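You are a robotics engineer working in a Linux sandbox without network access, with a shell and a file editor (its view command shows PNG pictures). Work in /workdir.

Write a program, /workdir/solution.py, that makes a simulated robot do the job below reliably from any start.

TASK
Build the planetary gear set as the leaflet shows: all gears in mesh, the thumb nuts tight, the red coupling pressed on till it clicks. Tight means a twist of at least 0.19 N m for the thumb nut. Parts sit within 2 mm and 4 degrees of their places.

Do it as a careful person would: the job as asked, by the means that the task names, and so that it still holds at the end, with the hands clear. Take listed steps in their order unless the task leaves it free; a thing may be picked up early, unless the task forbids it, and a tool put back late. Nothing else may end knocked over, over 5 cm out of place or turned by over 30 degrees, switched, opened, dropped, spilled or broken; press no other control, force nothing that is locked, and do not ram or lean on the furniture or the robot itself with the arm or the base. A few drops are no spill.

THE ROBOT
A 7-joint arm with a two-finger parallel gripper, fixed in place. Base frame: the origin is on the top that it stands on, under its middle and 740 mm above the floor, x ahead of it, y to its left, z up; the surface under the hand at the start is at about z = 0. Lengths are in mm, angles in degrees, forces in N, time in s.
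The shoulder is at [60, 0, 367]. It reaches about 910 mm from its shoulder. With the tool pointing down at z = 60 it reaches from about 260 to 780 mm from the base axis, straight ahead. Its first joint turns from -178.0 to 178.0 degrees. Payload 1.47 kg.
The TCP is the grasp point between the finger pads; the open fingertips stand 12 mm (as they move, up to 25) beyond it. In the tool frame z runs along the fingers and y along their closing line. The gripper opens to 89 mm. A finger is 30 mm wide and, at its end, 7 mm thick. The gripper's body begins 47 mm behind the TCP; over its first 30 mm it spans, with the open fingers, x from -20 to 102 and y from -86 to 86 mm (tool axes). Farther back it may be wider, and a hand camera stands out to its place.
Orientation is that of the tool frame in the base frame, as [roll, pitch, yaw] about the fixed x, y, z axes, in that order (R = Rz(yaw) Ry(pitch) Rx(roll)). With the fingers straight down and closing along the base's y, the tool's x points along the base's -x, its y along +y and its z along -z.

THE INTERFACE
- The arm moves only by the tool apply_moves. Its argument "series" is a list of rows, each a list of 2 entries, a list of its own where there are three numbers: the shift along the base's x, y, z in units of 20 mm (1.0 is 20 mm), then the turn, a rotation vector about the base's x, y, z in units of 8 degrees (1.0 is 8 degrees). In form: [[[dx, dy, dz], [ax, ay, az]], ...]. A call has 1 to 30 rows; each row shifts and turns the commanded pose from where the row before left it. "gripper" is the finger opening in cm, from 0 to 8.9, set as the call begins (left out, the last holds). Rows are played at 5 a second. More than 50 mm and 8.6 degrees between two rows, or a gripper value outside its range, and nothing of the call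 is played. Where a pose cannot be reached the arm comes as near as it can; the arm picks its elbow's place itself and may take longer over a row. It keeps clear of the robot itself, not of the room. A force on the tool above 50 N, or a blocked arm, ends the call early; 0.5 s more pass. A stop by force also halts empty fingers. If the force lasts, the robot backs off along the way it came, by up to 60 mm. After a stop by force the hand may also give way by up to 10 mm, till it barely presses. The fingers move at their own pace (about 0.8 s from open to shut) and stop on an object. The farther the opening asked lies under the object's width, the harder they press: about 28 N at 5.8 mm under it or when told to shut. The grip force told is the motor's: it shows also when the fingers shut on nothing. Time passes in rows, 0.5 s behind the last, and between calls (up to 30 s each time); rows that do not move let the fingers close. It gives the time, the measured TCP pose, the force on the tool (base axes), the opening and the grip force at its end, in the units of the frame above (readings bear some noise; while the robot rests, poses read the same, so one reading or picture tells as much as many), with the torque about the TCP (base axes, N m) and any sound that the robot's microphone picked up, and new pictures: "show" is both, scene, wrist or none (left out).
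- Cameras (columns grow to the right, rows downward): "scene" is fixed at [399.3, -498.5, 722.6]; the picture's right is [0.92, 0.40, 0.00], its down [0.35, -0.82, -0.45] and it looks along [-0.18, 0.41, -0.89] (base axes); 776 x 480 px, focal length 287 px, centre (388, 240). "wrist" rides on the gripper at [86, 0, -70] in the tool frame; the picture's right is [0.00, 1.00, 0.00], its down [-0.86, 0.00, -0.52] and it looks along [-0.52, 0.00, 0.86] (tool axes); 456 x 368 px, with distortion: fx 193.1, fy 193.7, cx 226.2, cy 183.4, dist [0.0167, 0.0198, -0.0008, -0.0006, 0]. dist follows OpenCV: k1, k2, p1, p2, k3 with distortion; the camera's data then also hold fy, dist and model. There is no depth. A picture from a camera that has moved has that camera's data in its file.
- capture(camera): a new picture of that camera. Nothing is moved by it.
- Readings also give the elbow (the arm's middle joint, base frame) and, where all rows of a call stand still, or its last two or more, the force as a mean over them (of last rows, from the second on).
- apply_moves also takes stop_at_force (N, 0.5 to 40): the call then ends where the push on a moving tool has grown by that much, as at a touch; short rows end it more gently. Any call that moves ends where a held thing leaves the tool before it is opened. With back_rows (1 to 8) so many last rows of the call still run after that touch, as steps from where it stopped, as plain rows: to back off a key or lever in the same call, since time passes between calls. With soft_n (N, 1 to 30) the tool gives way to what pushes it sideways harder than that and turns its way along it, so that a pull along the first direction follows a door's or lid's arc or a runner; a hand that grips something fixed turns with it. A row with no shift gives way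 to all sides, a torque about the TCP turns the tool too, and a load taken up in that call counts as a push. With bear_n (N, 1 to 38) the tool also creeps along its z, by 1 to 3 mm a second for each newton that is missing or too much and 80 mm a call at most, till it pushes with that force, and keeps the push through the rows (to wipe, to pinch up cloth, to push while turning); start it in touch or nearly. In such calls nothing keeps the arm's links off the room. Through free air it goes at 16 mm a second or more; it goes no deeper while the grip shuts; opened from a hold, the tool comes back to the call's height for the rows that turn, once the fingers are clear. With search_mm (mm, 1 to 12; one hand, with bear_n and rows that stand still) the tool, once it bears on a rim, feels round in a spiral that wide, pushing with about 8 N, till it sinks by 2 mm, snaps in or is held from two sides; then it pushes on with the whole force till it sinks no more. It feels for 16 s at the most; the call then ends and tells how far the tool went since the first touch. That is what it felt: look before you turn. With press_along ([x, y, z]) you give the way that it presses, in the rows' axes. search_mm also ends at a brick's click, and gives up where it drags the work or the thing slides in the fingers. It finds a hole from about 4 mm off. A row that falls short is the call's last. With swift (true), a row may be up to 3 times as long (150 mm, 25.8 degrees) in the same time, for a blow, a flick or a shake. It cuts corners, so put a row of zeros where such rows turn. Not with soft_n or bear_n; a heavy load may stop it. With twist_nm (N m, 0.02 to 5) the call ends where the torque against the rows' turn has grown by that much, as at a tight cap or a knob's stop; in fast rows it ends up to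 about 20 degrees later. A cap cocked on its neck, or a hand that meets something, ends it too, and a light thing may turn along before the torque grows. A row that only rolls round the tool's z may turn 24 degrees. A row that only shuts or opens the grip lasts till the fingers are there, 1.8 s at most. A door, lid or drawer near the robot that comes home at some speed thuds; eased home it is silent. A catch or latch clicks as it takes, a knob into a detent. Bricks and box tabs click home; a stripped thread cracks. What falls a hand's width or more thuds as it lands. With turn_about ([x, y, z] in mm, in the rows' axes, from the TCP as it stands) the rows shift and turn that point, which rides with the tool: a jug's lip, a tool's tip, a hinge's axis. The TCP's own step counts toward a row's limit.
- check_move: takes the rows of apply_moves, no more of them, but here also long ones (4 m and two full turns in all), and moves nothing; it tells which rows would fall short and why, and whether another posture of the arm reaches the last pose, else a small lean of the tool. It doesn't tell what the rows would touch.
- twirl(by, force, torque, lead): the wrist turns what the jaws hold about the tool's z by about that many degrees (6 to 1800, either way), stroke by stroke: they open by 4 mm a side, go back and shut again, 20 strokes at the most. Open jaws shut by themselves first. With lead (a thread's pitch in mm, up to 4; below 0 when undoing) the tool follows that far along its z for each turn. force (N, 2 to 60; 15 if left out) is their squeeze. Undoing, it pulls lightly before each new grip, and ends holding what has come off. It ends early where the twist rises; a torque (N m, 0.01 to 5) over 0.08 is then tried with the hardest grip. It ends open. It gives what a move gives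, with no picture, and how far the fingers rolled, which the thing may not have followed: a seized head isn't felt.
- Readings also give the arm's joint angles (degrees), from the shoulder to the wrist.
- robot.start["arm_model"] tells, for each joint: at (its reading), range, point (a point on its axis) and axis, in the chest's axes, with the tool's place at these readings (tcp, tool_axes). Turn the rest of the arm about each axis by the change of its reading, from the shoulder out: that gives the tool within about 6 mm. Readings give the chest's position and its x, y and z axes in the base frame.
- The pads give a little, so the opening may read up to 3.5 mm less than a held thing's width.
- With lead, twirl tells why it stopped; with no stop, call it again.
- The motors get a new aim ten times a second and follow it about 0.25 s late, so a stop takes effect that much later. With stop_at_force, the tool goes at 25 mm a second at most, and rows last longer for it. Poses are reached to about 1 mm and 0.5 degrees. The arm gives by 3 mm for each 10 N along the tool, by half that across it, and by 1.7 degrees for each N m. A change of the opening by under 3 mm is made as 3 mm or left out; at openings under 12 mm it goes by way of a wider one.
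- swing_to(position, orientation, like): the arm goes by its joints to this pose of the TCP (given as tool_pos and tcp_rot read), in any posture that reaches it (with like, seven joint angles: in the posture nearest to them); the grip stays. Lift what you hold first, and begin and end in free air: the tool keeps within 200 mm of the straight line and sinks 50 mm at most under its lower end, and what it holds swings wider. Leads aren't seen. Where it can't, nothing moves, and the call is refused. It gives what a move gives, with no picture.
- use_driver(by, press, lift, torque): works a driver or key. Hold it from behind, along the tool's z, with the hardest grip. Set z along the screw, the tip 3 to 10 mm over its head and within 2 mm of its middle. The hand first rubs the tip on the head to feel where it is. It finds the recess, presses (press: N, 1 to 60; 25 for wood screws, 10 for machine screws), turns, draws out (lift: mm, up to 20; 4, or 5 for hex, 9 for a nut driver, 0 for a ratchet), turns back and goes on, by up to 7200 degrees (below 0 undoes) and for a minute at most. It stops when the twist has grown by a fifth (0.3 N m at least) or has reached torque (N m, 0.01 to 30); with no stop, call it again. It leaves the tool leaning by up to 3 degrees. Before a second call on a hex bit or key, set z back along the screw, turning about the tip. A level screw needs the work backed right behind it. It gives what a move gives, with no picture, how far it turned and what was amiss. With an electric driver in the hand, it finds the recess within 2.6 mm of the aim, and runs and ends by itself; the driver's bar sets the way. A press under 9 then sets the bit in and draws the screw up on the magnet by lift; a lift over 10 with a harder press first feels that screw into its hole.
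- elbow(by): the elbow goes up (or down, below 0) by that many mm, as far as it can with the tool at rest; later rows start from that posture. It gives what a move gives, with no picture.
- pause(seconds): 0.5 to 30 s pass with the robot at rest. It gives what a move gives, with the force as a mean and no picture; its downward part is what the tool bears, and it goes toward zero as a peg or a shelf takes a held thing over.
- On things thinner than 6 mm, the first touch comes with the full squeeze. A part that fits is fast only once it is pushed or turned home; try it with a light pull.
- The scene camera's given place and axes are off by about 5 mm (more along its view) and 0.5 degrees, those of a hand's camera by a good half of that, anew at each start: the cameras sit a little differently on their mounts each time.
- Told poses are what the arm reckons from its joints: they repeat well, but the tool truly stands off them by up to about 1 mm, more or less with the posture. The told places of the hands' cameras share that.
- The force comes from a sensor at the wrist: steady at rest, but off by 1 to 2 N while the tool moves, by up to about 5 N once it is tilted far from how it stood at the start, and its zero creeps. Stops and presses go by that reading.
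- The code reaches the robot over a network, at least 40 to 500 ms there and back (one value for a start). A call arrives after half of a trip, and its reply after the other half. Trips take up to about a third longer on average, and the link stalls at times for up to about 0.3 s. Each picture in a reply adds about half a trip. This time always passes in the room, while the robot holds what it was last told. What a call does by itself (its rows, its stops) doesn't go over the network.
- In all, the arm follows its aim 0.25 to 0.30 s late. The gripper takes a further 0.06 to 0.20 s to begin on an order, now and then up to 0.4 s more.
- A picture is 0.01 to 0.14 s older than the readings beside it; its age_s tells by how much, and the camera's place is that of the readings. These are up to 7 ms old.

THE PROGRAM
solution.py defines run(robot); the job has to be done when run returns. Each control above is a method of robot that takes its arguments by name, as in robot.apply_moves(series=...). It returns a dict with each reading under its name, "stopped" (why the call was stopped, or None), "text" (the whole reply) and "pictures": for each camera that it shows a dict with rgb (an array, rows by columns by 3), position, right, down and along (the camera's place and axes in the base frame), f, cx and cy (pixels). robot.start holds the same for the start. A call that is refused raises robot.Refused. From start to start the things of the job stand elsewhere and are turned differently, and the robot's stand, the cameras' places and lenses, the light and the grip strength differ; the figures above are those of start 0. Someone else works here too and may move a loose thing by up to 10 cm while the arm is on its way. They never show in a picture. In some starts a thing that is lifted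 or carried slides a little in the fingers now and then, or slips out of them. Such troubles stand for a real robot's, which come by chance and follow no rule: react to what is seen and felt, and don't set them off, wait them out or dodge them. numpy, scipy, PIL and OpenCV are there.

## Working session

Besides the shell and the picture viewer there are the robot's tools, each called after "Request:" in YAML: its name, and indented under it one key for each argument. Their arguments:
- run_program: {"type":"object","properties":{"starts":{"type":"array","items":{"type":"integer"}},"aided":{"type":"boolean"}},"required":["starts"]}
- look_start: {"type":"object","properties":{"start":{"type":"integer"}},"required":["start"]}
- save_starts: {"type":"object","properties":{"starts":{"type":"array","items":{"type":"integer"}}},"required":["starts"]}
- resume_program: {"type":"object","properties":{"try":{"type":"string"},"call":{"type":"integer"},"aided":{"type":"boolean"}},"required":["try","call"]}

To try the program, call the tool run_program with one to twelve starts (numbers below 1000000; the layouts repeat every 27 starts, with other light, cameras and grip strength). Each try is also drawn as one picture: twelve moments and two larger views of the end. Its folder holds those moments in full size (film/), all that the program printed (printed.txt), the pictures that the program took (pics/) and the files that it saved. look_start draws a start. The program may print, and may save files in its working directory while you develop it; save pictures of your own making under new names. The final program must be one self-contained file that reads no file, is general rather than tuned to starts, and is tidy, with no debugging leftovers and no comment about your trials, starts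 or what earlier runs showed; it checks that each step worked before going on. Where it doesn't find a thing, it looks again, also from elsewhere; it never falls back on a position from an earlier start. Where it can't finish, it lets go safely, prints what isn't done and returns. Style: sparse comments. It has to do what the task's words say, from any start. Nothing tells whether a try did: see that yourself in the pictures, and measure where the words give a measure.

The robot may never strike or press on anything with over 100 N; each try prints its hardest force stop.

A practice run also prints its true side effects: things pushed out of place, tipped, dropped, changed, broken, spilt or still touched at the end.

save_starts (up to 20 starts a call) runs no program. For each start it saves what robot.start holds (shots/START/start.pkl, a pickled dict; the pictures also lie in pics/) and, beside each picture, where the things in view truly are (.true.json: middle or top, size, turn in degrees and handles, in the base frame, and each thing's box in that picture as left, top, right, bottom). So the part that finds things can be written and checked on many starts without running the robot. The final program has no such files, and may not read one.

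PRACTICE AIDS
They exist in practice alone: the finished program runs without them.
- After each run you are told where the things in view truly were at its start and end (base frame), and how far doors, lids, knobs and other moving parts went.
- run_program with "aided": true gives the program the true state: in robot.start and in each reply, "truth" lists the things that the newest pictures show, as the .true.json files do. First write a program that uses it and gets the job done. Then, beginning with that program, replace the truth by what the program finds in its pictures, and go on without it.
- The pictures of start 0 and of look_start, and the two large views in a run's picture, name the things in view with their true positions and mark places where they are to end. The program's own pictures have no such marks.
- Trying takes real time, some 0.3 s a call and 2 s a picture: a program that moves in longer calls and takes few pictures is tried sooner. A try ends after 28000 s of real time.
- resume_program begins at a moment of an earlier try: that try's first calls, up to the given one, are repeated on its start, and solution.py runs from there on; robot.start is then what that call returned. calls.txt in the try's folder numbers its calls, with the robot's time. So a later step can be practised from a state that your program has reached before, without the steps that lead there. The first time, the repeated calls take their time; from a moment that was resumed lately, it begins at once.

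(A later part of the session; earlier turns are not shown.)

```bash
cd /workdir && cat src/c_arm.py src/d_plan.py
```

```text
# ---------------------------------------------------------------- the arm

FINGERS_DOWN = np.diag([1.0, -1.0, -1.0])
STILL = [[0, 0, 0], [0, 0, 0]]


def hand_pose(p, heading, tilt=0.0):
    """Fingers down, the camera toward the heading, the fingertips tilted toward it."""
    return Pose(np.array(p, float), spin(heading) @ turn([0, -tilt, 0]) @ FINGERS_DOWN)


def heading_of(pose):
    return bearing(pose.R[:, 1]) + 90


def line(a, b, step=40.0, angle=8.0):
    shift, rotation = b.p - a.p, turn_between(a.R, b.R)
    count = int(max(np.linalg.norm(shift) / step, np.linalg.norm(rotation) / angle)) + 1
    return [a.moved(shift * k / count, rotation * k / count) for k in range(1, count + 1)]


class Arm:
    def __init__(self, robot):
        self.robot, self.mount, self.heard = robot, np.zeros(6), ""
        self.note(robot.start)
        model = robot.start["arm_model"]
        chest = Pose(np.array(robot.start["chest position"]), np.array(robot.start["chest axes"]).T)
        self.links = (chest(model["point"]), np.array(model["axis"]) @ chest.R.T, np.array(model["at"]))
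        self.link_tool = Pose(chest(model["tcp"]), self.pose.R)
        self.limits = np.array(model["range"])
        self.shoulder = self.links[0][1]

    def note(self, reply):
        rotation = Rotation.from_euler("xyz", reply["tcp_rot"], degrees=True).as_matrix()
        self.pose = Pose(np.array(reply["tool_pos"], float), rotation)
        self.force, self.moment = np.array(reply["wrist_force"]), np.array(reply["moment"])
        self.joints, self.opening = np.array(reply["joint angles"]), reply["opening"]
        self.stopped, self.reply = reply["stopped"], reply
        self.heard += str(reply.get("heard", ""))

    def call(self, name, **arguments):
        try:
            self.note(getattr(self.robot, name)(**arguments))
        except self.robot.Refused as refusal:
            raise Trouble(f"{name} was refused: {refusal}") from refusal

    def azimuth(self, p):
        return bearing(p - self.shoulder)

    def radius(self, p):
        return float(level_gap(p, self.shoulder))

    def spare_reach(self, pose):
        """How much farther the arm could stretch toward this pose."""
        wrist = pose.inverse()(self.shoulder) + (0, 0, 246.8)
        return 648.5 - float(np.hypot(wrist[2], np.hypot(*wrist[:2]) - 76))

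    def plain_posture(self, pose):
        """Joint angles for a pose, with the elbow straight above the line to the hand."""
        azimuth = self.azimuth(pose.p)
        q = np.array([azimuth, 20, 0, 110, 0, 50, wrap(azimuth - heading_of(pose))])
        for _ in range(80):
            frame, points, axes = Pose(np.zeros(3)), [], []
            for point, axis, angle in zip(*self.links[:2], q - self.links[2]):
                points.append(frame(point))
                axes.append(frame.R @ axis)
                rotation = turn(axis * angle)
                frame = frame @ Pose(point - rotation @ point, rotation)
            tool = frame @ self.link_tool
            error = np.r_[pose.p - tool.p, 300 * np.radians(turn_between(tool.R, pose.R))]
            if np.linalg.norm(error) < 0.1:
                break
            slopes = np.vstack([np.cross(axes, tool.p - points).T, 300 * np.array(axes).T])
            slopes[:, 2] = 0
            step = np.degrees(slopes.T @ np.linalg.solve(slopes @ slopes.T + 25 * np.eye(6), error))
            q = np.clip(q + step * min(1, 15 / abs(step).max()), *self.limits.T)
        return q

    def swing(self, pose):
        angles = Rotation.from_matrix(pose.R).as_euler("xyz", degrees=True)
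        self.call("swing_to", position=pose.p.tolist(), orientation=angles.tolist(),
                  like=self.plain_posture(pose).tolist())

    def arc(self, a, b, step=45.0):
        """Poses from a to b that go round the base and keep the last joint in its range."""
        def parts(pose):
            azimuth, heading = self.azimuth(pose.p), heading_of(pose)
            return (np.array([self.radius(pose.p), azimuth, pose.p[2], wrap(heading - azimuth)]),
                    spin(-heading) @ pose.R)

        (first, tilted), (last, tilt) = parts(a), parts(b)
        rotation = turn_between(tilted, tilt)

        def between(share):
            radius, azimuth, z, roll = first + (last - first) * share
            return Pose(polar(radius, azimuth, z) + self.shoulder * (1, 1, 0),
                        spin(azimuth + roll) @ turn(rotation * share) @ tilted)

        fine = [between(share) for share in np.linspace(0, 1, 9)]
        count = int(8 * max(max(np.linalg.norm(v.p - u.p) / step, np.linalg.norm(turn_between(u.R, v.R)) / 8.2)
                            for u, v in zip(fine, fine[1:]))) + 1
        return [between(k / count) for k in range(1, count + 1)]

    def rows(self, poses):
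        return [[((b.p - a.p) / 20).tolist(), (turn_between(a.R, b.R) / 8).tolist()]
                for a, b in zip([self.pose] + poses, poses)]

    def can_follow(self, poses):
        rows = self.rows(poses[::-1][::len(poses) // 25 + 1][::-1])
        return "every row is in reach" in self.robot.check_move(series=rows)["text"]

    def follow(self, poses, **options):
        """Plays a path; tells whether it ran to its end."""
        rows = self.rows([pose for a, b in zip([self.pose] + poses, poses) for pose in line(a, b, 48, 8.4)])
        for first in range(0, len(rows), 30):
            self.call("apply_moves", series=rows[first:first + 30], **options)
            if self.stopped:
                return False
        return True

    def move(self, pose, step=40.0, **options):
        return self.follow(line(self.pose, pose, step), **options)

    def settle(self, pose, within=0.35):
        for _ in range(3):
            if (np.linalg.norm(pose.p - self.pose.p) < within
                    and np.linalg.norm(turn_between(self.pose.R, pose.R)) < 0.4):
                break
            self.move(pose)

    def wait(self, rows=1, **options):
        self.call("apply_moves", series=[STILL] * rows, **options)

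    def grip(self, opening):
        self.wait(gripper=float(np.clip(opening / 10, 0, 8.9)))

    def look(self):
        self.wait(show="wrist")
        return View(self.reply["pictures"]["wrist"], self.mount, self.pose, self.opening)


# ---------------------------------------------------------------- the work place

def hand_boxes(opening):
    """Low and high corners of boxes around the hand, in the tool frame; the six of the fingers first."""
    y, z = opening / 2, tip_reach(opening)
    finger = [(15, y + 7.5, z - 18, z), (15, y + 13, z - 38, z - 18), (16, y + 22, z - 55, z - 38)]
    boxes = [[(-x, min(side * y, side * out), top), (x, max(side * y, side * out), tip)]
             for x, out, top, tip in finger for side in (-1, 1)]
    rest = [(-22, 22, max(y + 47, 64), -85, -30), (-34, 40, 64, -140, -45), (-60, -30, 36, -114, -66),
            (74, 114, 26, -94, -51), (38, 80, 14, -117, -78), (-48, 48, 48, -200, -140),
            (-122, 50, 55, -300, -200)]
    return np.array(boxes + [[(x0, -half, z0), (x1, half, z1)] for x0, x1, half, z0, z1 in rest])


def corners(boxes):
    return np.vstack([grid(*box.T) for box in boxes])


def box_gap(pose, boxes, points):
    """The least distance between boxes and points, up to 25 mm."""
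    local, least = (points - pose.p) @ pose.R, 25.0
    for low, high in boxes:
        near = local[(local[:, 2] > low[2] - least) & (local[:, 2] < high[2] + least)]
        if len(near):
            outside = np.maximum(np.maximum(low - near, near - high), 0)
            least = min(least, float(np.sqrt(np.einsum("ij,ij->i", outside, outside).min())))
    return least


def stand_points():
    """The robot's own plate, pedestal and column."""
    plate = grid(np.linspace(-137, 137, 35), np.linspace(-128, 213, 43), [65, 82, 100])
    plate = plate[(plate[:, 2] == 100) | (abs(plate[:, 0]) > 136) | (abs(plate[:, 1] - 42.5) > 170)]
    angles = np.arange(0, 360, 5.0)
    return np.vstack([plate] + [polar(110, angles, z) for z in range(0, 65, 8)]
                     + [polar(65, angles, z) + (60, 0, 0) for z in range(100, 400, 20)])


# The height of each part's foot: when it is home, where the hand lets go of it,
# up to which it is caught and cannot fall, and just clear of what it fits into.
HEIGHTS = {"ring": (22, 24.8, 27, 32), "bush": (7, 7, 13.3, 19), "pin": (5, 5, 13.2, 19),
           "planet": (22, 22, 48, 60), "sun": (13, 13, 21, 32), "cover": (48, 48, 62, 87),
           "nut": (53, 60, 62.5, 70), "coupling": (69.3, 76.3, 79, 87)}
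MAP_TICKS = np.arange(-960, 960, 4.0)


class Site:
    """The bench, the carrier, the parts built onto it (in its frame) and the loose parts."""

    def __init__(self, carrier):
        self.carrier, self.built, self.loose, self.stand = carrier, [], [], stand_points()
        self.margins = np.full((len(MAP_TICKS),) * 2, 99, np.float32)

    def assembly(self, without=None):
        shape = SHAPES["carrier"]
        for part in self.built:
            shape = shape if part is without else shape.plus(part.shape, part.pose)
        return shape

    def seat(self, kind, index=0):
        """Where a part belongs in the carrier's frame; gears are turned so as to mesh."""
        spots = {"pin": PIN_SPOTS, "planet": PIN_SPOTS, "nut": POST_SPOTS}.get(kind, np.zeros((1, 3)))
        yaw, way = 0.0, bearing(PIN_SPOTS[index])
        if kind in ("planet", "sun"):
            yaw = way + (self.built[0].pose.yaw - way) * TEETH["ring"] / TEETH["planet"]
        if kind == "sun":
            yaw = way + (180 - (yaw - way - 180) * TEETH["planet"]) / TEETH["sun"]
        return Pose(spots[index] + UP * HEIGHTS[kind][0], spin(yaw))

    def obstacles(self, without=(), near=None):
        points = np.vstack([self.stand, self.carrier(SHAPES["carrier"].skin)]
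                           + [self.carrier(part.skin) for part in self.built]
                           + [thing.skin for thing in self.loose if thing not in without])
        return points if near is None else points[level_gap(points, near) < 330]

    def margin(self, points):
        """How far the points lie inside the bare bench; below zero over its edge or a strange thing."""
        return View.sample(self.margins, (points[..., 1::-1] - MAP_TICKS[0]) / 4)

    def survey(self, views, wanted, dismissed):
        """Maps the bare bench and finds the loose parts, in the numbers wanted."""
        points = grid(MAP_TICKS, MAP_TICKS, [0])
        bare = np.max([view.sample(view.colours[BENCH], view.pixel(points))
                       * (level_gap(points, view.eye) < 2.5 * view.eye[2]) for view in views], 0) > 0.6

        def draw_margins():
            image = cv2.morphologyEx(bare.reshape(self.margins.shape).astype(np.uint8), cv2.MORPH_OPEN, np.ones((3, 3)))
            image = cv2.morphologyEx(image, cv2.MORPH_CLOSE, np.ones((2, 2)))
            self.margins = 4 * (cv2.distanceTransform(image, cv2.DIST_L2, 3)
                                - cv2.distanceTransform(1 - image, cv2.DIST_L2, 3))

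        def bench_around(spot, radius):
            return float((self.margin(spot + polar(radius, np.arange(0, 360, 10.0))) > 0).mean())

        def plausible(spot, radius):
            aside = np.cross(unit(self.carrier.p), spot)[2]
            on_carrier = abs(self.carrier.inverse()(spot)[:2]).max() < 72
            return abs(aside) < 420 and not on_carrier and bench_around(spot, radius + 22) > 0.3

        draw_margins()
        found = [thing for kind in wanted for thing in detect(views, kind, unit(self.carrier.p) * 500, plausible)]
        for thing in found:
            reach = level_gap(thing.skin, thing.middle).max()
            thing.score -= thing.lying * (0.05 + max(0.8 - bench_around(thing.middle, reach + 10), 0))
            thing.score -= 0.3 * sum(other.kind == thing.kind and level_gap(other.middle, thing.middle) < 8
                                     and abs(other.pose.lean - thing.pose.lean) < 10 for other in dismissed)
        self.loose = []
        for thing in sorted(found, key=lambda thing: -thing.score):
            if (thing.score > 0.8 and sum(other.kind == thing.kind for other in self.loose) < wanted[thing.kind]
                    and all(level_gap(other.skin, thing.middle).min() > 7 for other in self.loose)):
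                self.loose.append(thing)
        for thing in self.loose:
            bare |= level_gap(points, thing.middle) < level_gap(thing.skin, thing.middle).max() + 8
        bare |= level_gap(points, self.carrier.p) < 108
        draw_margins()


# ---------------------------------------------------------------- planning

# The width that is gripped, from where to where along the axis, and how far
# above the foot the fingertips have to stay while the part is fitted.
GRIPS = {"ring": (15.7, 0, 14, 0.7), "bush": (24, 7.5, 14.4, 8.5), "pin": (12, 17, 48, 33),
         "planet": (22, 14, 24.6, 15.4), "sun": (12, 25, 67.5, 37), "cover": (30, 6, 17.6, 8.3),
         "nut": (25, 13, 23.4, 9), "coupling": (28, 0, 19.6, 5)}
FALLEN_GRIPS = {**GRIPS, "planet": (41, 0, 14, 0)}
RING_WALL = 56.8


@dataclass
class Grasp:
    tool: Pose
    width: float
    lean: float
    cost: float
    opening: float = 0.0
    hover: Pose = None


def resting(kind, rotation):
    return Pose(-UP * (SHAPES[kind].skin @ rotation.T)[:, 2].min(), rotation)


def best_pinch(thing, lean, tilt, goal, side):
    """The best place for the pads on a part that leans toward x over the origin and is to end at a goal lean."""
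    width, first, last, clear = (GRIPS if thing.upright else FALLEN_GRIPS)[thing.kind]
    part = Pose(UP * thing.pose.p[2], turn([0, lean, 0]))
    skin, spine = part(thing.shape.skin), part(grid([0], [side], np.arange(first, last, 0.5)))
    boxes, reach, floor = hand_boxes(width + 1.6), tip_reach(width), skin[:, 2].min()
    set_down = resting(thing.kind, turn([0, goal, 0])) @ part.inverse()
    attitude, outline, options = hand_pose([0, 0, 0], 0, tilt), corners(hand_boxes(width + 6)), []
    heights = [(clear, 0), (1.5, 14)] if thing.upright else [(1.5, 0), (5, 0), (10, 0)]
    # Held near the pads' edge, the bush gets past the posts.
    aside = 10 * (thing.kind == "bush" and thing.upright)
    for share, x, (height, cost) in product((0.5, 0.25, 0.8), (0, -8, aside or 8), heights):
        tool = attitude.moved(spine[int(share * len(spine))] - x * attitude.R[:, 0])
        tips = tool([[-15, 0, reach], [15, 0, reach]])[:, 2].min()
        tool = tool.moved(tool.axis * (tips - floor - height) / -tool.axis[2])
        local = tool.inverse()(spine)
        bitten = local[(abs(local[:, 0]) < 13.5) & (local[:, 2] < reach) & (local[:, 2] > reach - 32)]
        bite, room = len(bitten) / 2, (set_down @ tool)(outline)[:, 2].min()
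        if bite >= 5 and tool(outline)[:, 2].min() > 0.5 and room > 0.5:
            cost += 2.5 * max(12 - bite, 0) - 0.2 * bite + 0.3 * abs(bitten[:, 0].mean() - aside)
            options.append(Grasp(tool, width, goal, cost + (goal != lean) * 2 * max(4 - room, 0)))
    for option in sorted(options, key=lambda option: option.cost):
        if side or box_gap(option.tool, boxes, skin) > 0.5:
            return option
    return None


class Planner:
    def __init__(self, arm, site):
        self.arm, self.site = arm, site

    def reach_cost(self, tool):
        spare, roll = self.arm.spare_reach(tool), abs(wrap(heading_of(tool) - self.arm.azimuth(tool.p)))
        if not 8 < spare < 488 or roll > 145:
            return np.inf
        sideways = np.cross(polar(1, self.arm.azimuth(tool.p)), tool.axis)[2]
        return 0.5 * max(30 - spare, 0) + 0.3 * max(spare - 440, 0) + 0.06 * roll + 15 * abs(sideways)

    def room_cost(self, tools, opening, obstacles):
        boxes = hand_boxes(opening)
        gap = min(box_gap(tool, boxes, obstacles) for tool in tools)
        if gap < 1:
            return np.inf
        points = tools[0](corners(boxes))
        overhang = np.maximum(8 - self.site.margin(points) - 0.4 * points[:, 2], 0)
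        return 3 * max(8 - gap, 0) + min(1.5 * overhang[:48].max(), 30) + min(0.3 * overhang[48:].max(), 25)

    def pinches(self, thing, dragging):
        """All ways to put the pads on a part, with no regard to its surroundings."""
        lean = 0 if thing.upright else thing.pose.lean if thing.lying else 180
        around = self.arm.azimuth(thing.middle) + np.arange(-140, 141, 10)
        ring = thing.kind == "ring"
        tilts = [0] if ring and not dragging else range(-45, 61, 5) if lean else range(-40, 46, 5)
        for sign, tilt, side in product((1, -1) if lean else (1,), tilts, (RING_WALL, -RING_WALL) if ring else (0,)):
            goals = [(90 * sign * (lean > 135), 0)] + [(lean * sign, 90)] * (lean > 0 and tilt % 15 == 0)
            for goal, cost in goals:
                pinch = best_pinch(thing, lean * sign, tilt, goal, side)
                if pinch is None:
                    continue
                steepest = max(abs(tilt), abs(tilt + lean * sign - goal))
                cost += pinch.cost + 0.35 * steepest + 4 * (tilt != 0)
                for heading in [bearing(sign * thing.pose.axis)] if thing.lying else around:
                    tool = Pose(thing.pose.p * (1, 1, 0), spin(heading)) @ pinch.tool
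                    steady = np.linalg.norm(turn_between(tool.R, self.arm.pose.R)) < 6
                    yield Grasp(tool, pinch.width, goal, cost + self.reach_cost(tool) - 4 * steady)

    def grasps(self, thing, without=(), dragging=False):
        """The best few grasps that are in reach and clear of everything else."""
        obstacles, top = self.site.obstacles([thing, *without], thing.middle), thing.skin[:, 2].max()
        found = []
        for pinch in sorted(self.pinches(thing, dragging), key=lambda pinch: pinch.cost):
            if np.isinf(pinch.cost) or (len(found) >= 6 and pinch.cost > found[5].cost):
                break
            tool = pinch.tool
            back = -tool.axis * max(top + 14 - tool([0, 0, 25])[2], 30) / -tool.axis[2]
            path = [tool.moved(back * share) for share in (0, 0.5, 1)]
            cost, extra = min((self.room_cost(path, pinch.width + extra, obstacles) + cost, extra)
                              for extra, cost in ((14, 0), (7, 8)))
            if np.isfinite(cost + self.reach_cost(path[2])):
                found.append(Grasp(tool, pinch.width, pinch.lean, pinch.cost + cost, pinch.width + extra, path[2]))
                found.sort(key=lambda grasp: grasp.cost)
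        return found[:6]

    def fitting(self, held, width, seat):
        """The best pose of the hand for putting the held part onto its seat, as a turn about the seat's axis."""
        if held.pose.lean < 158:
            return None
        step = PERIODS[held.kind] if held.kind in ("planet", "sun", "cover") else 4
        obstacles, best = self.site.obstacles(near=seat.p), (np.inf, None)
        lift = UP * (4 if held.kind == "ring" else 0.5)
        for angle in np.arange(0, 360, step):
            tool = spun(seat, [angle])[0] @ held.pose.inverse()
            cost = self.reach_cost(tool) + 0.02 * np.linalg.norm(turn_between(tool.R, self.arm.pose.R))
            if cost < best[0]:
                tools = [tool.moved(lift + UP * height) for height in (0, 4, 12)]
                cost += self.room_cost(tools, width + 6, obstacles) + self.room_cost(tools[1:], width + 6, obstacles)
                best = min(best, (cost, angle), key=lambda pair: pair[0])
        return best[1]

    def rest_pose(self, held, lean, spot, heading):
        """The hand's pose that sets the held part on a spot with a given lean."""
        x, _, z = held.pose.axis
        tool = hand_pose([0, 0, 0], heading, wrap(np.degrees(np.arctan2(x, -z)) - lean))
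        part = Thing(held.kind, tool @ held.pose)
        if lean == 0:
            tool = tool.moved(0, np.degrees(np.cross(part.pose.axis, UP)))
            part = Thing(held.kind, tool @ held.pose)
        return tool.moved((spot - part.middle) * (1, 1, 0) - UP * part.skin[:, 2].min())

    def resting_place(self, held, width, lean, origin):
        """A bare spot near the carrier, and the hand's heading there."""
        arm, obstacles = self.arm, self.site.obstacles()
        centre = self.site.carrier.p
        # A lying part is easiest to raise when it is well out and its top points to the base.
        lying = lean % 180 != 0
        rolls = (135, -135, 115, -115) if lying and lean > 0 else (0, -25, 25, -60, 60)
        spots = np.vstack([polar(radius, arm.azimuth(centre) + np.arange(-45, 46, 3.0))
                           for radius in range(470 if lying else 310, 660, 20)])
        spots += arm.shoulder * (1, 1, 0)
        size = max(held.shape.radius, held.shape.height / 2 * (lean != 0))
        low = obstacles[obstacles[:, 2] < 70][::3]
        room = np.minimum(self.site.margin(spots), [level_gap(low, spot).min() for spot in spots]) - size
        costs = 0.8 * np.maximum(45 - room, 0) + 0.03 * level_gap(spots, centre) + 0.02 * level_gap(spots, origin)
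        costs += 60 * (level_gap(spots, origin) < 50)
        best = (np.inf, None, None)
        for k in np.argsort(costs):
            if costs[k] > best[0]:
                break
            for roll in rolls if room[k] > 10 else ():
                heading = arm.azimuth(spots[k]) + roll
                tool = self.rest_pose(held, lean, spots[k], heading)
                cost = costs[k] + self.reach_cost(tool)
                if cost < best[0]:
                    cost += self.room_cost([tool], width + 12, obstacles)
                    best = min(best, (cost, spots[k], heading), key=lambda option: option[0])
        if np.isinf(best[0]):
            raise Trouble(f"there is no free spot for the {held.kind}")
        return best[1:]

    def drag(self, ring):
        """A short way along which the ring can slide into easy reach."""
        obstacles, options = self.site.obstacles([ring], ring.middle), []
        for angle, length in product(range(0, 360, 15), range(25, 130, 10)):
            shift = polar(length, angle)
            way = ring.middle + np.linspace(0.2, 1, 5)[:, None] * shift
            gap = min(self.site.margin(way).min(), min(level_gap(obstacles, spot).min() for spot in way)) - 65
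            if 240 < self.arm.radius(way[-1]) < 745 and gap > 2:
                options.append((0.2 * length + max(20 - gap, 0), shift))
        return min(options, key=lambda option: option[0])[1] if options else None
```

```bash
cd /workdir && cat src/e_job.py
```

```text
# ---------------------------------------------------------------- the job

STEPS = ([("ring", 0), ("bush", 0)] + [(kind, k) for kind in ("pin", "planet") for k in range(3)]
         + [("sun", 0), ("cover", 0)] + [("nut", k) for k in range(3)] + [("coupling", 0)])
# Views of the bench: the hand's distance from the base, its offset to the side, its height and its tilt.
SURVEY = [(200, 0, 150, -22), (290, 70, 190, 5), (290, -70, 190, 5), (440, -80, 190, 22), (440, 80, 190, 22),
          (630, 70, 190, 30), (630, -70, 190, 30), (430, 0, 300, 20)]
TWISTS = {"planet": (6, -6, 12, 3, -3), "sun": (6, -6, 12, -12, 3), "cover": (1.5, -1.5, 3, -3)}
TIGHT, TIGHTEN = 0.2, 0.24


class Job:
    def __init__(self, robot):
        self.start, self.arm = robot.start, Arm(robot)
        self.site = Site(Pose(np.array([2000.0, 0, 0])))
        self.planner = Planner(self.arm, self.site)
        self.held, self.width = None, 0.0
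        self.surveyed, self.lost_at, self.dismissed = False, None, []

    # -------- moving

    def load(self, tool):
        """The outermost points of the hand and of what it holds."""
        points = corners(hand_boxes(self.arm.opening))
        return tool(points if self.held is None else np.vstack([points, self.held.skin[::5]]))

    def gap(self, tool, obstacles, opening=None):
        gap = box_gap(tool, hand_boxes(opening or self.arm.opening), obstacles)
        if self.held is not None:
            size = self.held.shape.skin
            gap = min(gap, box_gap(tool @ self.held.pose, [(size.min(0), size.max(0))], obstacles))
        return gap

    def route(self, goal, opening=None, step=42.0):
        """Up, round at a height that clears all that is known, and down again."""
        arm, obstacles = self.arm, self.site.obstacles()
        for level in range(72, 240, 12):
            raised = lambda tool: tool.moved(UP * max(level - self.load(tool)[:, 2].min(), 0))
            top = raised(arm.pose)
            across = [raised(tool) for tool in arm.arc(top, raised(goal), step)]
            if all(self.gap(tool, obstacles, opening) > 9 for tool in [top] + across):
                break
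        return line(arm.pose, top, step) + across + line(across[-1], goal, step)

    def check_motion(self):
        if self.held is not None and self.arm.opening < self.width - 4.5:
            kind, self.held, self.lost_at = self.held.kind, None, self.arm.pose.p
            raise Trouble(f"the {kind} slipped out of the fingers")

    def travel(self, goal, opening=None):
        arm = self.arm
        options = {} if opening is None else {"gripper": min(opening / 10, 8.9)}
        heavy = self.held is not None and self.held.kind == "ring"
        arrived = arm.follow(self.route(goal, opening, 20 if heavy else 42), **options)
        self.check_motion()
        if arrived and np.linalg.norm(goal.p - arm.pose.p) > 3:
            arm.move(goal)
        if not arrived or np.linalg.norm(goal.p - arm.pose.p) > 6:
            raise Trouble(f"the arm did not get through: {arm.stopped or 'out of reach'}")

    def feel(self, goal, force=5.0, step=5.0):
        """Moves until something is touched; tells how much of the way was left."""
        way = unit(goal.p - self.arm.pose.p)
        self.arm.move(goal, step, stop_at_force=force)
        self.check_motion()
        return float((goal.p - self.arm.pose.p) @ way)

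    def withdraw(self, height):
        """Rises straight up, or first back along the fingers where that is blocked."""
        arm, obstacles = self.arm, self.site.obstacles(near=self.arm.pose.p)
        boxes, path = hand_boxes(arm.opening), [arm.pose.moved(UP * height)]
        if min(box_gap(arm.pose.moved(UP * z), boxes, self.site.stand) for z in range(0, 100, 10)) < 5:
            back = arm.pose.moved(UP * 3 - 55 * arm.pose.axis)
            path = line(arm.pose, back, 15) + [back.moved(UP * max(height - 45, 0))]
        else:
            path = line(arm.pose, arm.pose.moved(UP * 12), 6) + path
        arm.follow(path)
        self.check_motion()

    def over_bench(self, radius, side, z, tilt):
        ahead = self.arm.azimuth(self.site.carrier.p)
        return hand_pose(self.arm.shoulder * (1, 1, 0) + polar(radius, ahead, z) + polar(side, ahead + 90), ahead, tilt)

    def straighten(self):
        """Brings the elbow and the wrist back to their plain posture once they have wandered off."""
        if abs(self.arm.joints[2]) > 40 or abs(self.arm.joints[4]) > 65:
            home = self.over_bench(420, 0, 240, 0)
            self.arm.follow(self.route(home))
            self.arm.swing(home)

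    # -------- looking

    def find_carrier(self):
        arm, pictures = self.arm, self.start["pictures"]
        views = [View(pictures["scene"]), View(pictures["wrist"], None, arm.pose, arm.opening)]
        arm.move(arm.pose.moved(UP * max(380 - arm.pose.p[2], 0)), gripper=8.9)
        for roll in (None, -90, 0, 90, 0):
            if roll is not None:
                azimuth = arm.azimuth(arm.pose.p)
                arm.swing(hand_pose(polar(330, azimuth, 400) + arm.shoulder * (1, 1, 0), azimuth + roll))
                arm.wait(show="both")
                views = [View(arm.reply["pictures"]["scene"]), arm.look()]
            score, spot = max((carrier_spot(view) for view in views), key=lambda found: found[0])
            if score > (0.65 if roll is None else 0.5):
                self.site.carrier = Pose(spot)
                arm.swing(self.over_bench(arm.radius(spot) - 30, 0, 330, 0))
                if self.place_carrier(range(0, 360, 3)):
                    return
        raise Trouble("the carrier was not found")

    def place_carrier(self, turns):
        """Finds the carrier anew from above its last place."""
        arm, site = self.arm, self.site
        for roll in (0, 50):
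            heading = arm.azimuth(site.carrier.p) + roll
            self.travel(hand_pose(site.carrier.p + UP * 215 - polar(45, heading), heading))
            view, shape = arm.look(), site.assembly()
            score, spot = carrier_spot(view)
            for centre in (spot, site.carrier.p):
                pose = edge_search([view], shape, spun(Pose(centre, site.carrier.R), turns), disc(16, 2))
                pose = edge_fit([view], shape, pose, freedom(3, 3, 3, yaw=3))
                if edge_scores([view], shape, pose)[0] > 0.45:
                    site.carrier = Pose(pose.p * (1, 1, 0), pose.R)
                    return True
        return False

    def calibrate(self):
        arm, site, views = self.arm, self.site, []
        for roll in (100, 0, -100):
            heading = arm.azimuth(site.carrier.p) + roll
            self.travel(hand_pose(site.carrier.p + UP * 100 - polar(15, heading), heading))
            views.append(arm.look())
        # Only the square outline tells the carrier's three thirds apart.
        score, mount, pose = max((fit_mount(views, pose) for pose in spun(site.carrier, (0, 120, 240))),
                                 key=lambda fit: fit[0])
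        if score < 0.42:
            raise Trouble("the pictures of the carrier do not agree")
        arm.mount, site.carrier = mount, pose

    def survey(self, shift=0):
        arm, site, views = self.arm, self.site, []
        self.straighten()
        stops = [(radius + shift, side, z, tilt) for radius, side, z, tilt in SURVEY]
        if self.lost_at is not None:
            along, side, _ = spin(-arm.azimuth(site.carrier.p)) @ (self.lost_at - arm.shoulder)
            radius, tilt = np.clip(along - 70, 270, 700), np.interp(along, (300, 500, 800), (0, 15, 30))
            stops += [(radius, np.clip(side, -40, 40) + aside, 135, tilt) for aside in (-50, 50)]
        for stop in stops:
            self.travel(self.over_bench(*stop), 89)
            views.append(arm.look())
        wanted = {kind: COUNTS[kind] - sum(part.kind == kind for part in site.built) for kind in COUNTS}
        site.survey(views, {kind: count for kind, count in wanted.items() if count}, self.dismissed)
        self.surveyed, self.lost_at = True, None

    def track(self, view):
        """Follows the carrier and the turn of the ring."""
        site, shape = self.site, self.site.assembly()
        if self.held is not None:
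            shape = shape.behind(self.held.shape, site.carrier.inverse() @ view.tool @ self.held.pose)
        pose = edge_search([view], shape, [site.carrier], disc(4, 1))
        pose = edge_fit([view], shape, pose, freedom(2, 2, 1, yaw=2))
        if edge_scores([view], shape, pose)[0] < 0.3:
            return False
        site.carrier = pose
        if 0 < len(site.built) < 9:
            site.built[0].pose = self.match(view, site.built[0]).pose
        return True

    def match(self, view, part):
        """Draws a part of the assembly onto its edges."""
        site, period = self.site, PERIODS.get(part.kind)
        shape = part.shape.behind(site.assembly(part), part.pose.inverse())
        turns = np.arange(-period / 2, period / 2, period / 12) if part.kind in TEETH else [0]
        pose = edge_search([view], shape, spun(site.carrier @ part.pose, turns), disc(1, 0.5))
        pose = edge_fit([view], shape, pose, freedom(0.4, 0.4, yaw=bool(period)), (1.5, 1.5))
        score = float(edge_scores([view], shape, pose)[0])
        return Thing(part.kind, Pose(part.pose.p, site.carrier.R.T @ pose.R), score)

    def inspect(self, seat):
        """Looks at a place on the carrier from up to three sides; yields the views."""
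        arm, site = self.arm, self.site
        for roll in (0, -80, 80):
            spot = site.carrier(seat.p * (0.5, 0.5, 0))
            heading = arm.azimuth(spot) + roll
            tool = hand_pose(spot + UP * max(site.assembly().height + 45, seat.p[2] + 80) - polar(10, heading), heading, 5)
            self.travel(tool, 70)
            view = arm.look()
            if self.track(view):
                yield view
            elif not self.place_carrier(range(-45, 46, 3)):
                raise Trouble("the carrier is not in its place")

    def seated(self, kind, seat):
        """The part as it is seen on its seat, if it is there."""
        for view in self.inspect(seat):
            part = self.match(view, Thing(kind, seat))
            if part.score > 0.42:
                return part
        return None

    def watch_hold(self, view):
        """Follows the held part, which may slide or swivel between the pads."""
        held, tool = self.held, view.tool
        shape, pose = held.shape, tool @ held.pose
        pivot = float(np.clip(pose.inverse()(tool([0, 0, 18]))[2], 0, shape.height))
        ring = held.kind == "ring"
        axes = spin(heading_of(tool))
        free = freedom(0.7 + ring, 0.6, 0.5, 0.5 + 2 * ring, 1.5, 2 * (held.kind in PERIODS), axes)
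        free = free if pose.lean < 20 else free[:5]
        fits = [edge_fit([view], shape, pose, free, pivot=pivot)]
        centre = pose([0, 0, pivot])
        swivelled = [Pose(centre, turn(tool.R[:, 1] * angle)) @ pose.moved(-centre) for angle in range(-24, 25, 4)]
        slid = edge_search([view], shape, swivelled, grid([-1, 0, 1], [-1, 0, 1], np.arange(-14, 3, 1.0)) @ axes.T)
        fits.append(edge_fit([view], shape, slid, free * np.where(np.arange(6) == 2, 3, 1), pivot=pivot))
        scores = [edge_scores([view], shape, fit)[0] for fit in fits]
        best = int(scores[1] > scores[0] + 0.07)
        self.held = Thing(held.kind, tool.inverse() @ fits[best], float(scores[best]))

    # -------- handling

    def plan(self, thing, dragging=False):
        for grasp in self.planner.grasps(thing, dragging=dragging):
            if self.arm.can_follow(self.route(grasp.hover, grasp.opening) + [grasp.tool]):
                return grasp
        return None

    def sight(self, thing):
        """Places a loose part and its neighbours exactly from close by."""
        view = self.arm.look()
        for other in self.site.loose:
            if other is thing or level_gap(other.middle, thing.middle) < 110:
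                fit = appraise([view], other, 6 if other is thing else 4)
                if fit.score > (0.85 if other is thing else 1.05):
                    other.pose = fit.pose
                elif other is thing:
                    self.dismissed.append(thing)
                    self.lost_at = thing.middle
                    raise Trouble(f"the {thing.kind} is not where it was seen")

    def grasp(self, thing, grasp, dragging=False):
        arm = self.arm
        for _ in range(3):
            self.travel(grasp.hover, grasp.opening)
            self.sight(thing)
            grasp = self.plan(thing, dragging)
            if grasp is None:
                raise Trouble(f"there is no room for the fingers at the {thing.kind}")
            if np.linalg.norm(turn_between(arm.pose.R, grasp.tool.R)) < 15 and level_gap(arm.pose.p, grasp.hover.p) < 15:
                break
        else:
            self.travel(grasp.hover, grasp.opening)
        arm.move(grasp.hover, gripper=grasp.opening / 10)
        # The ring needs all the depth that the bench allows.
        deeper = 3.0 * (thing.kind == "ring")
        left = self.feel(grasp.tool.moved(deeper * grasp.tool.axis), 4) - deeper
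        if left > 3:
            raise Trouble(f"the fingers met something on their way to the {thing.kind}")
        if arm.stopped:
            arm.move(arm.pose.moved(UP * 0.6))
        arm.grip(0)
        if abs(arm.opening + 0.5 - grasp.width) > 3.5:
            self.lost_at = thing.middle
            raise Trouble(f"the fingers missed the {thing.kind}")
        pose = arm.pose.inverse() @ thing.pose
        pose = pose.moved(0, np.degrees(np.cross(pose.axis, unit(pose.axis * (1, 0, 1)))))
        if thing.kind != "ring":
            pose.p[1] = 0
        self.site.loose.remove(thing)
        self.held, self.width = Thing(thing.kind, pose), arm.opening
        return grasp

    def release(self, extra):
        self.held = None
        self.arm.grip(self.width + extra)
        self.withdraw(40)

    def set_down(self, lean):
        arm, planner = self.arm, self.planner
        self.watch_hold(arm.look())
        spot, heading = planner.resting_place(self.held, self.width, lean, arm.pose.p)
        self.travel(planner.rest_pose(self.held, lean, spot, heading).moved(UP * 20))
        self.watch_hold(arm.look())
        tool = planner.rest_pose(self.held, lean, spot, heading)
        arm.settle(tool.moved(UP * 15), 0.8)
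        if self.feel(tool.moved(-UP * 8), 6 if self.held.kind == "ring" else 3, 2.5) > 15:
            self.surveyed = False
            raise Trouble(f"the spot for the {self.held.kind} is not bare")
        pose = arm.pose @ self.held.pose
        thing = Thing(self.held.kind, resting(self.held.kind, pose.R if lean else spin(pose.yaw)))
        thing.pose.p[:2] = pose.p[:2]
        self.release(12)
        self.site.loose.append(thing)

    def take(self, thing):
        """Lifts a part, or else makes way for that; tells the lean that it is to be set down with."""
        grasp = self.plan(thing)
        if grasp is not None:
            grasp = self.grasp(thing, grasp)
            self.withdraw(45)
            return grasp.lean
        others = sorted((other for other in self.site.loose if other is not thing),
                        key=lambda other: level_gap(other.middle, thing.middle))[:4]
        for other in others:
            if self.planner.grasps(thing, [other]) and self.plan(other):
                self.set_down(self.take(other))
                return None
        if thing.kind == "ring":
            shift, grasp = self.planner.drag(thing), self.plan(thing, True)
            if shift is not None and grasp is not None:
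                self.grasp(thing, grasp, True)
                self.arm.move(self.arm.pose.moved(shift + UP * 0.5), 5, stop_at_force=15)
                thing.pose = self.arm.pose @ self.held.pose
                thing.pose = Pose(thing.pose.p * (1, 1, 0), spin(thing.pose.yaw))
                self.release(12)
                self.site.loose.append(thing)
                return None
        for other in others:
            if self.plan(other):
                self.set_down(self.take(other))
                return None
        raise Trouble(f"the {thing.kind} cannot be reached")

    def choose(self, kind):
        for shift in (0, 35):
            if not self.surveyed:
                self.survey(shift)
            things = [thing for thing in self.site.loose if thing.kind == kind]
            if things:
                # The easiest first: it may stand in the way of the others.
                return min(things, key=lambda thing: abs(self.arm.radius(thing.middle) - 450)
                           + 300 * (not thing.upright) + 600 * max(1.1 - thing.score, 0))
            self.surveyed = False
        raise Trouble(f"no {kind} was found")

    # -------- fitting

    def letting_go(self, kind, index):
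        seat = self.site.seat(kind, index)
        return self.site.carrier @ seat.moved(UP * (HEIGHTS[kind][1] - seat.p[2]))

    def insert(self, kind, index, angle):
        """Brings the held part onto its seat; tells whether it went far enough to be let go."""
        arm, (_, goal, caught, clear) = self.arm, HEIGHTS[kind]
        period = PERIODS[kind] if kind in TWISTS else 360

        def tool(height, twist=0.0):
            seat = self.letting_go(kind, index)
            near = (arm.pose @ self.held.pose).yaw if twist is not None else seat.yaw + angle
            turned = near - seat.yaw - (wrap(near - seat.yaw, period) if kind in TWISTS else 0) + (twist or 0)
            return spun(seat, [turned])[0].moved(UP * height) @ self.held.pose.inverse()

        self.travel(tool(max(clear, 74) - goal, None))
        for height in sorted({max(clear, 74) - goal, clear - goal}, reverse=True):
            if arm.pose.p[2] - tool(height).p[2] > 3:
                arm.move(tool(arm.pose.p[2] - tool(0).p[2]))
                if self.feel(tool(height)) > 2.5:
                    return False
            view = arm.look()
            self.check_motion()
            self.watch_hold(view)
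            if not self.track(view):
                if not self.place_carrier(range(-45, 46, 3)):
                    raise Trouble("the carrier is not in its place")
                return False
        home = tool(0)
        arm.settle(home.moved(UP * (clear - goal)))
        twists, searches = list(TWISTS.get(kind, ())), 2
        pivot = Pose(self.letting_go(kind, index).p)
        high = self.feel(home.moved(-UP * 6), 5, 2.5) - 6
        while high > 1.5:
            if twists and high < 20:
                twisted = pivot @ Pose(np.zeros(3), spin(twists.pop(0))) @ pivot.inverse() @ home
                arm.follow([arm.pose.moved(UP * 2), twisted.moved(UP * (high + 2))])
                left = self.feel(twisted.moved(-UP * 6), 5, 2.5) - 6
            elif searches:
                searches -= 1
                arm.wait(3, bear_n=8, search_mm=4, press_along=[0, 0, -1])
                self.check_motion()
                arm.move(arm.pose.moved(UP * 0.3 * max(arm.force[2] - 1, 0)))
                left = arm.pose.p[2] - home.p[2]
                home = Pose(np.array([*arm.pose.p[:2], home.p[2]]), home.R)
            else:
                break
            high = left
        return high < caught - goal

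    def tighten(self, seat):
        arm, site = self.arm, self.site
        centre = site.carrier(seat.p * (1, 1, 0))
        outward = bearing(centre - site.carrier.p)
        heading = min((outward + 90 * k for k in range(4)), key=lambda h: abs(wrap(h - arm.azimuth(centre))))
        tool = lambda tips: hand_pose(site.carrier(seat.p * (1, 1, 0) + UP * (tips + 25)), heading)
        self.travel(tool(92), 33)
        arm.settle(tool(92))
        if self.feel(tool(71)) > 2:
            raise Trouble("the fingers do not get around the nut")
        for _ in range(6):
            arm.settle(Pose(tool(71).p, hand_pose(centre, heading_of(arm.pose)).R), 0.5)
            arm.call("twirl", by=1800, force=15, torque=TIGHTEN, lead=1.0)
            if arm.stopped:
                break
        grip = Pose(tool(68.5).p, hand_pose(centre, heading_of(arm.pose)).R)
        arm.settle(grip, 0.5)
        arm.wait(3)
        rest, twist = arm.moment[2], 0.0
        arm.grip(0)
        for _ in range(12 if abs(arm.opening - 24.5) < 3 else 0):
            arm.move(arm.pose.moved(0, [0, 0, -1.5]))
            twist = abs(arm.moment[2] - rest)
            if twist > TIGHTEN - 0.02:
                break
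        self.width = 25.0
        self.release(6)
        if twist < TIGHT:
            raise Trouble(f"the nut holds only {twist:.2f} N m")

    def press_coupling(self):
        """Presses on the lugs with the fingertips, giving way sideways, until the coupling clicks."""
        arm, carrier = self.arm, self.site.carrier
        tool = lambda tips: hand_pose(carrier(UP * (tips + 25)), arm.azimuth(carrier.p))
        self.travel(tool(115), 4.5)
        arm.settle(tool(115))
        arm.wait(3)
        rest = arm.force
        self.feel(tool(90), 4, 2.5)
        for _ in range(30):
            push = arm.force - rest
            if "snap" in arm.heard or "click" in arm.heard or push[2] > 34 or arm.pose.p[2] < tool(90).p[2]:
                break
            arm.move(arm.pose.moved(push * (0.1, 0.1, 0) - UP * 1.2))
        high = arm.pose.p[2] - tool(95.3).p[2]
        self.withdraw(40)
        if abs(high) > 2:
            raise Trouble("the coupling did not click home")

    def recover(self):
        """Gets the hand empty and clear."""
        self.surveyed = False
        if self.held is not None:
            try:
                self.withdraw(45)
                self.set_down(0 if (self.arm.pose @ self.held.pose).lean < 45 else
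                              np.copysign(90, self.held.pose.axis[0]))
                return
            except Trouble:
                if self.held is not None:
                    self.feel(self.arm.pose.moved(-UP * 150))
        self.width = self.arm.opening
        self.release(6)

    def fit(self, kind, index):
        """One try at getting a part from the bench onto its seat; tells whether it was let go there."""
        self.straighten()
        lean = self.take(self.choose(kind))
        if lean is None:
            return False
        for _ in range(3 if lean == 0 else 0):
            angle = self.planner.fitting(self.held, self.width, self.letting_go(kind, index))
            if angle is None:
                break
            if self.insert(kind, index, angle):
                self.release(6)
                return True
            self.withdraw(45)
        self.set_down(lean)
        return False

    def step(self, kind, index):
        site, placed, troubles = self.site, False, 0
        for _ in range(24):
            try:
                placed = placed or self.fit(kind, index)
                if placed:
                    seat = site.seat(kind, index)
                    if kind == "nut":
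                        self.tighten(seat)
                    if kind == "coupling":
                        self.press_coupling()
                    part = self.seated(kind, seat)
                    if part is not None:
                        return site.built.append(part)
                    placed = False
                    raise Trouble(f"the {kind} is not on its seat")
            except Trouble as trouble:
                print(f"{kind}: {trouble}")
                troubles += 1
                self.recover()
                if troubles == 6:
                    break
        raise Trouble(f"the {kind} could not be fitted")

    def build(self):
        for attempt in range(3):
            try:
                self.find_carrier() if attempt == 0 else self.place_carrier(range(0, 360, 3))
                self.calibrate()
                break
            except Trouble:
                if attempt == 2:
                    raise
        for kind, index in STEPS:
            self.step(kind, index)


def run(robot):
    job = Job(robot)
    try:
        job.build()
        print("The gear set is built.")
    except Trouble as trouble:
        print(f"Stopped: {trouble}. Not done:", ", ".join(kind for kind, _ in STEPS[len(job.site.built):]))
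    job.arm.move(job.arm.pose.moved(UP * max(260 - job.arm.pose.p[2], 0)))
```

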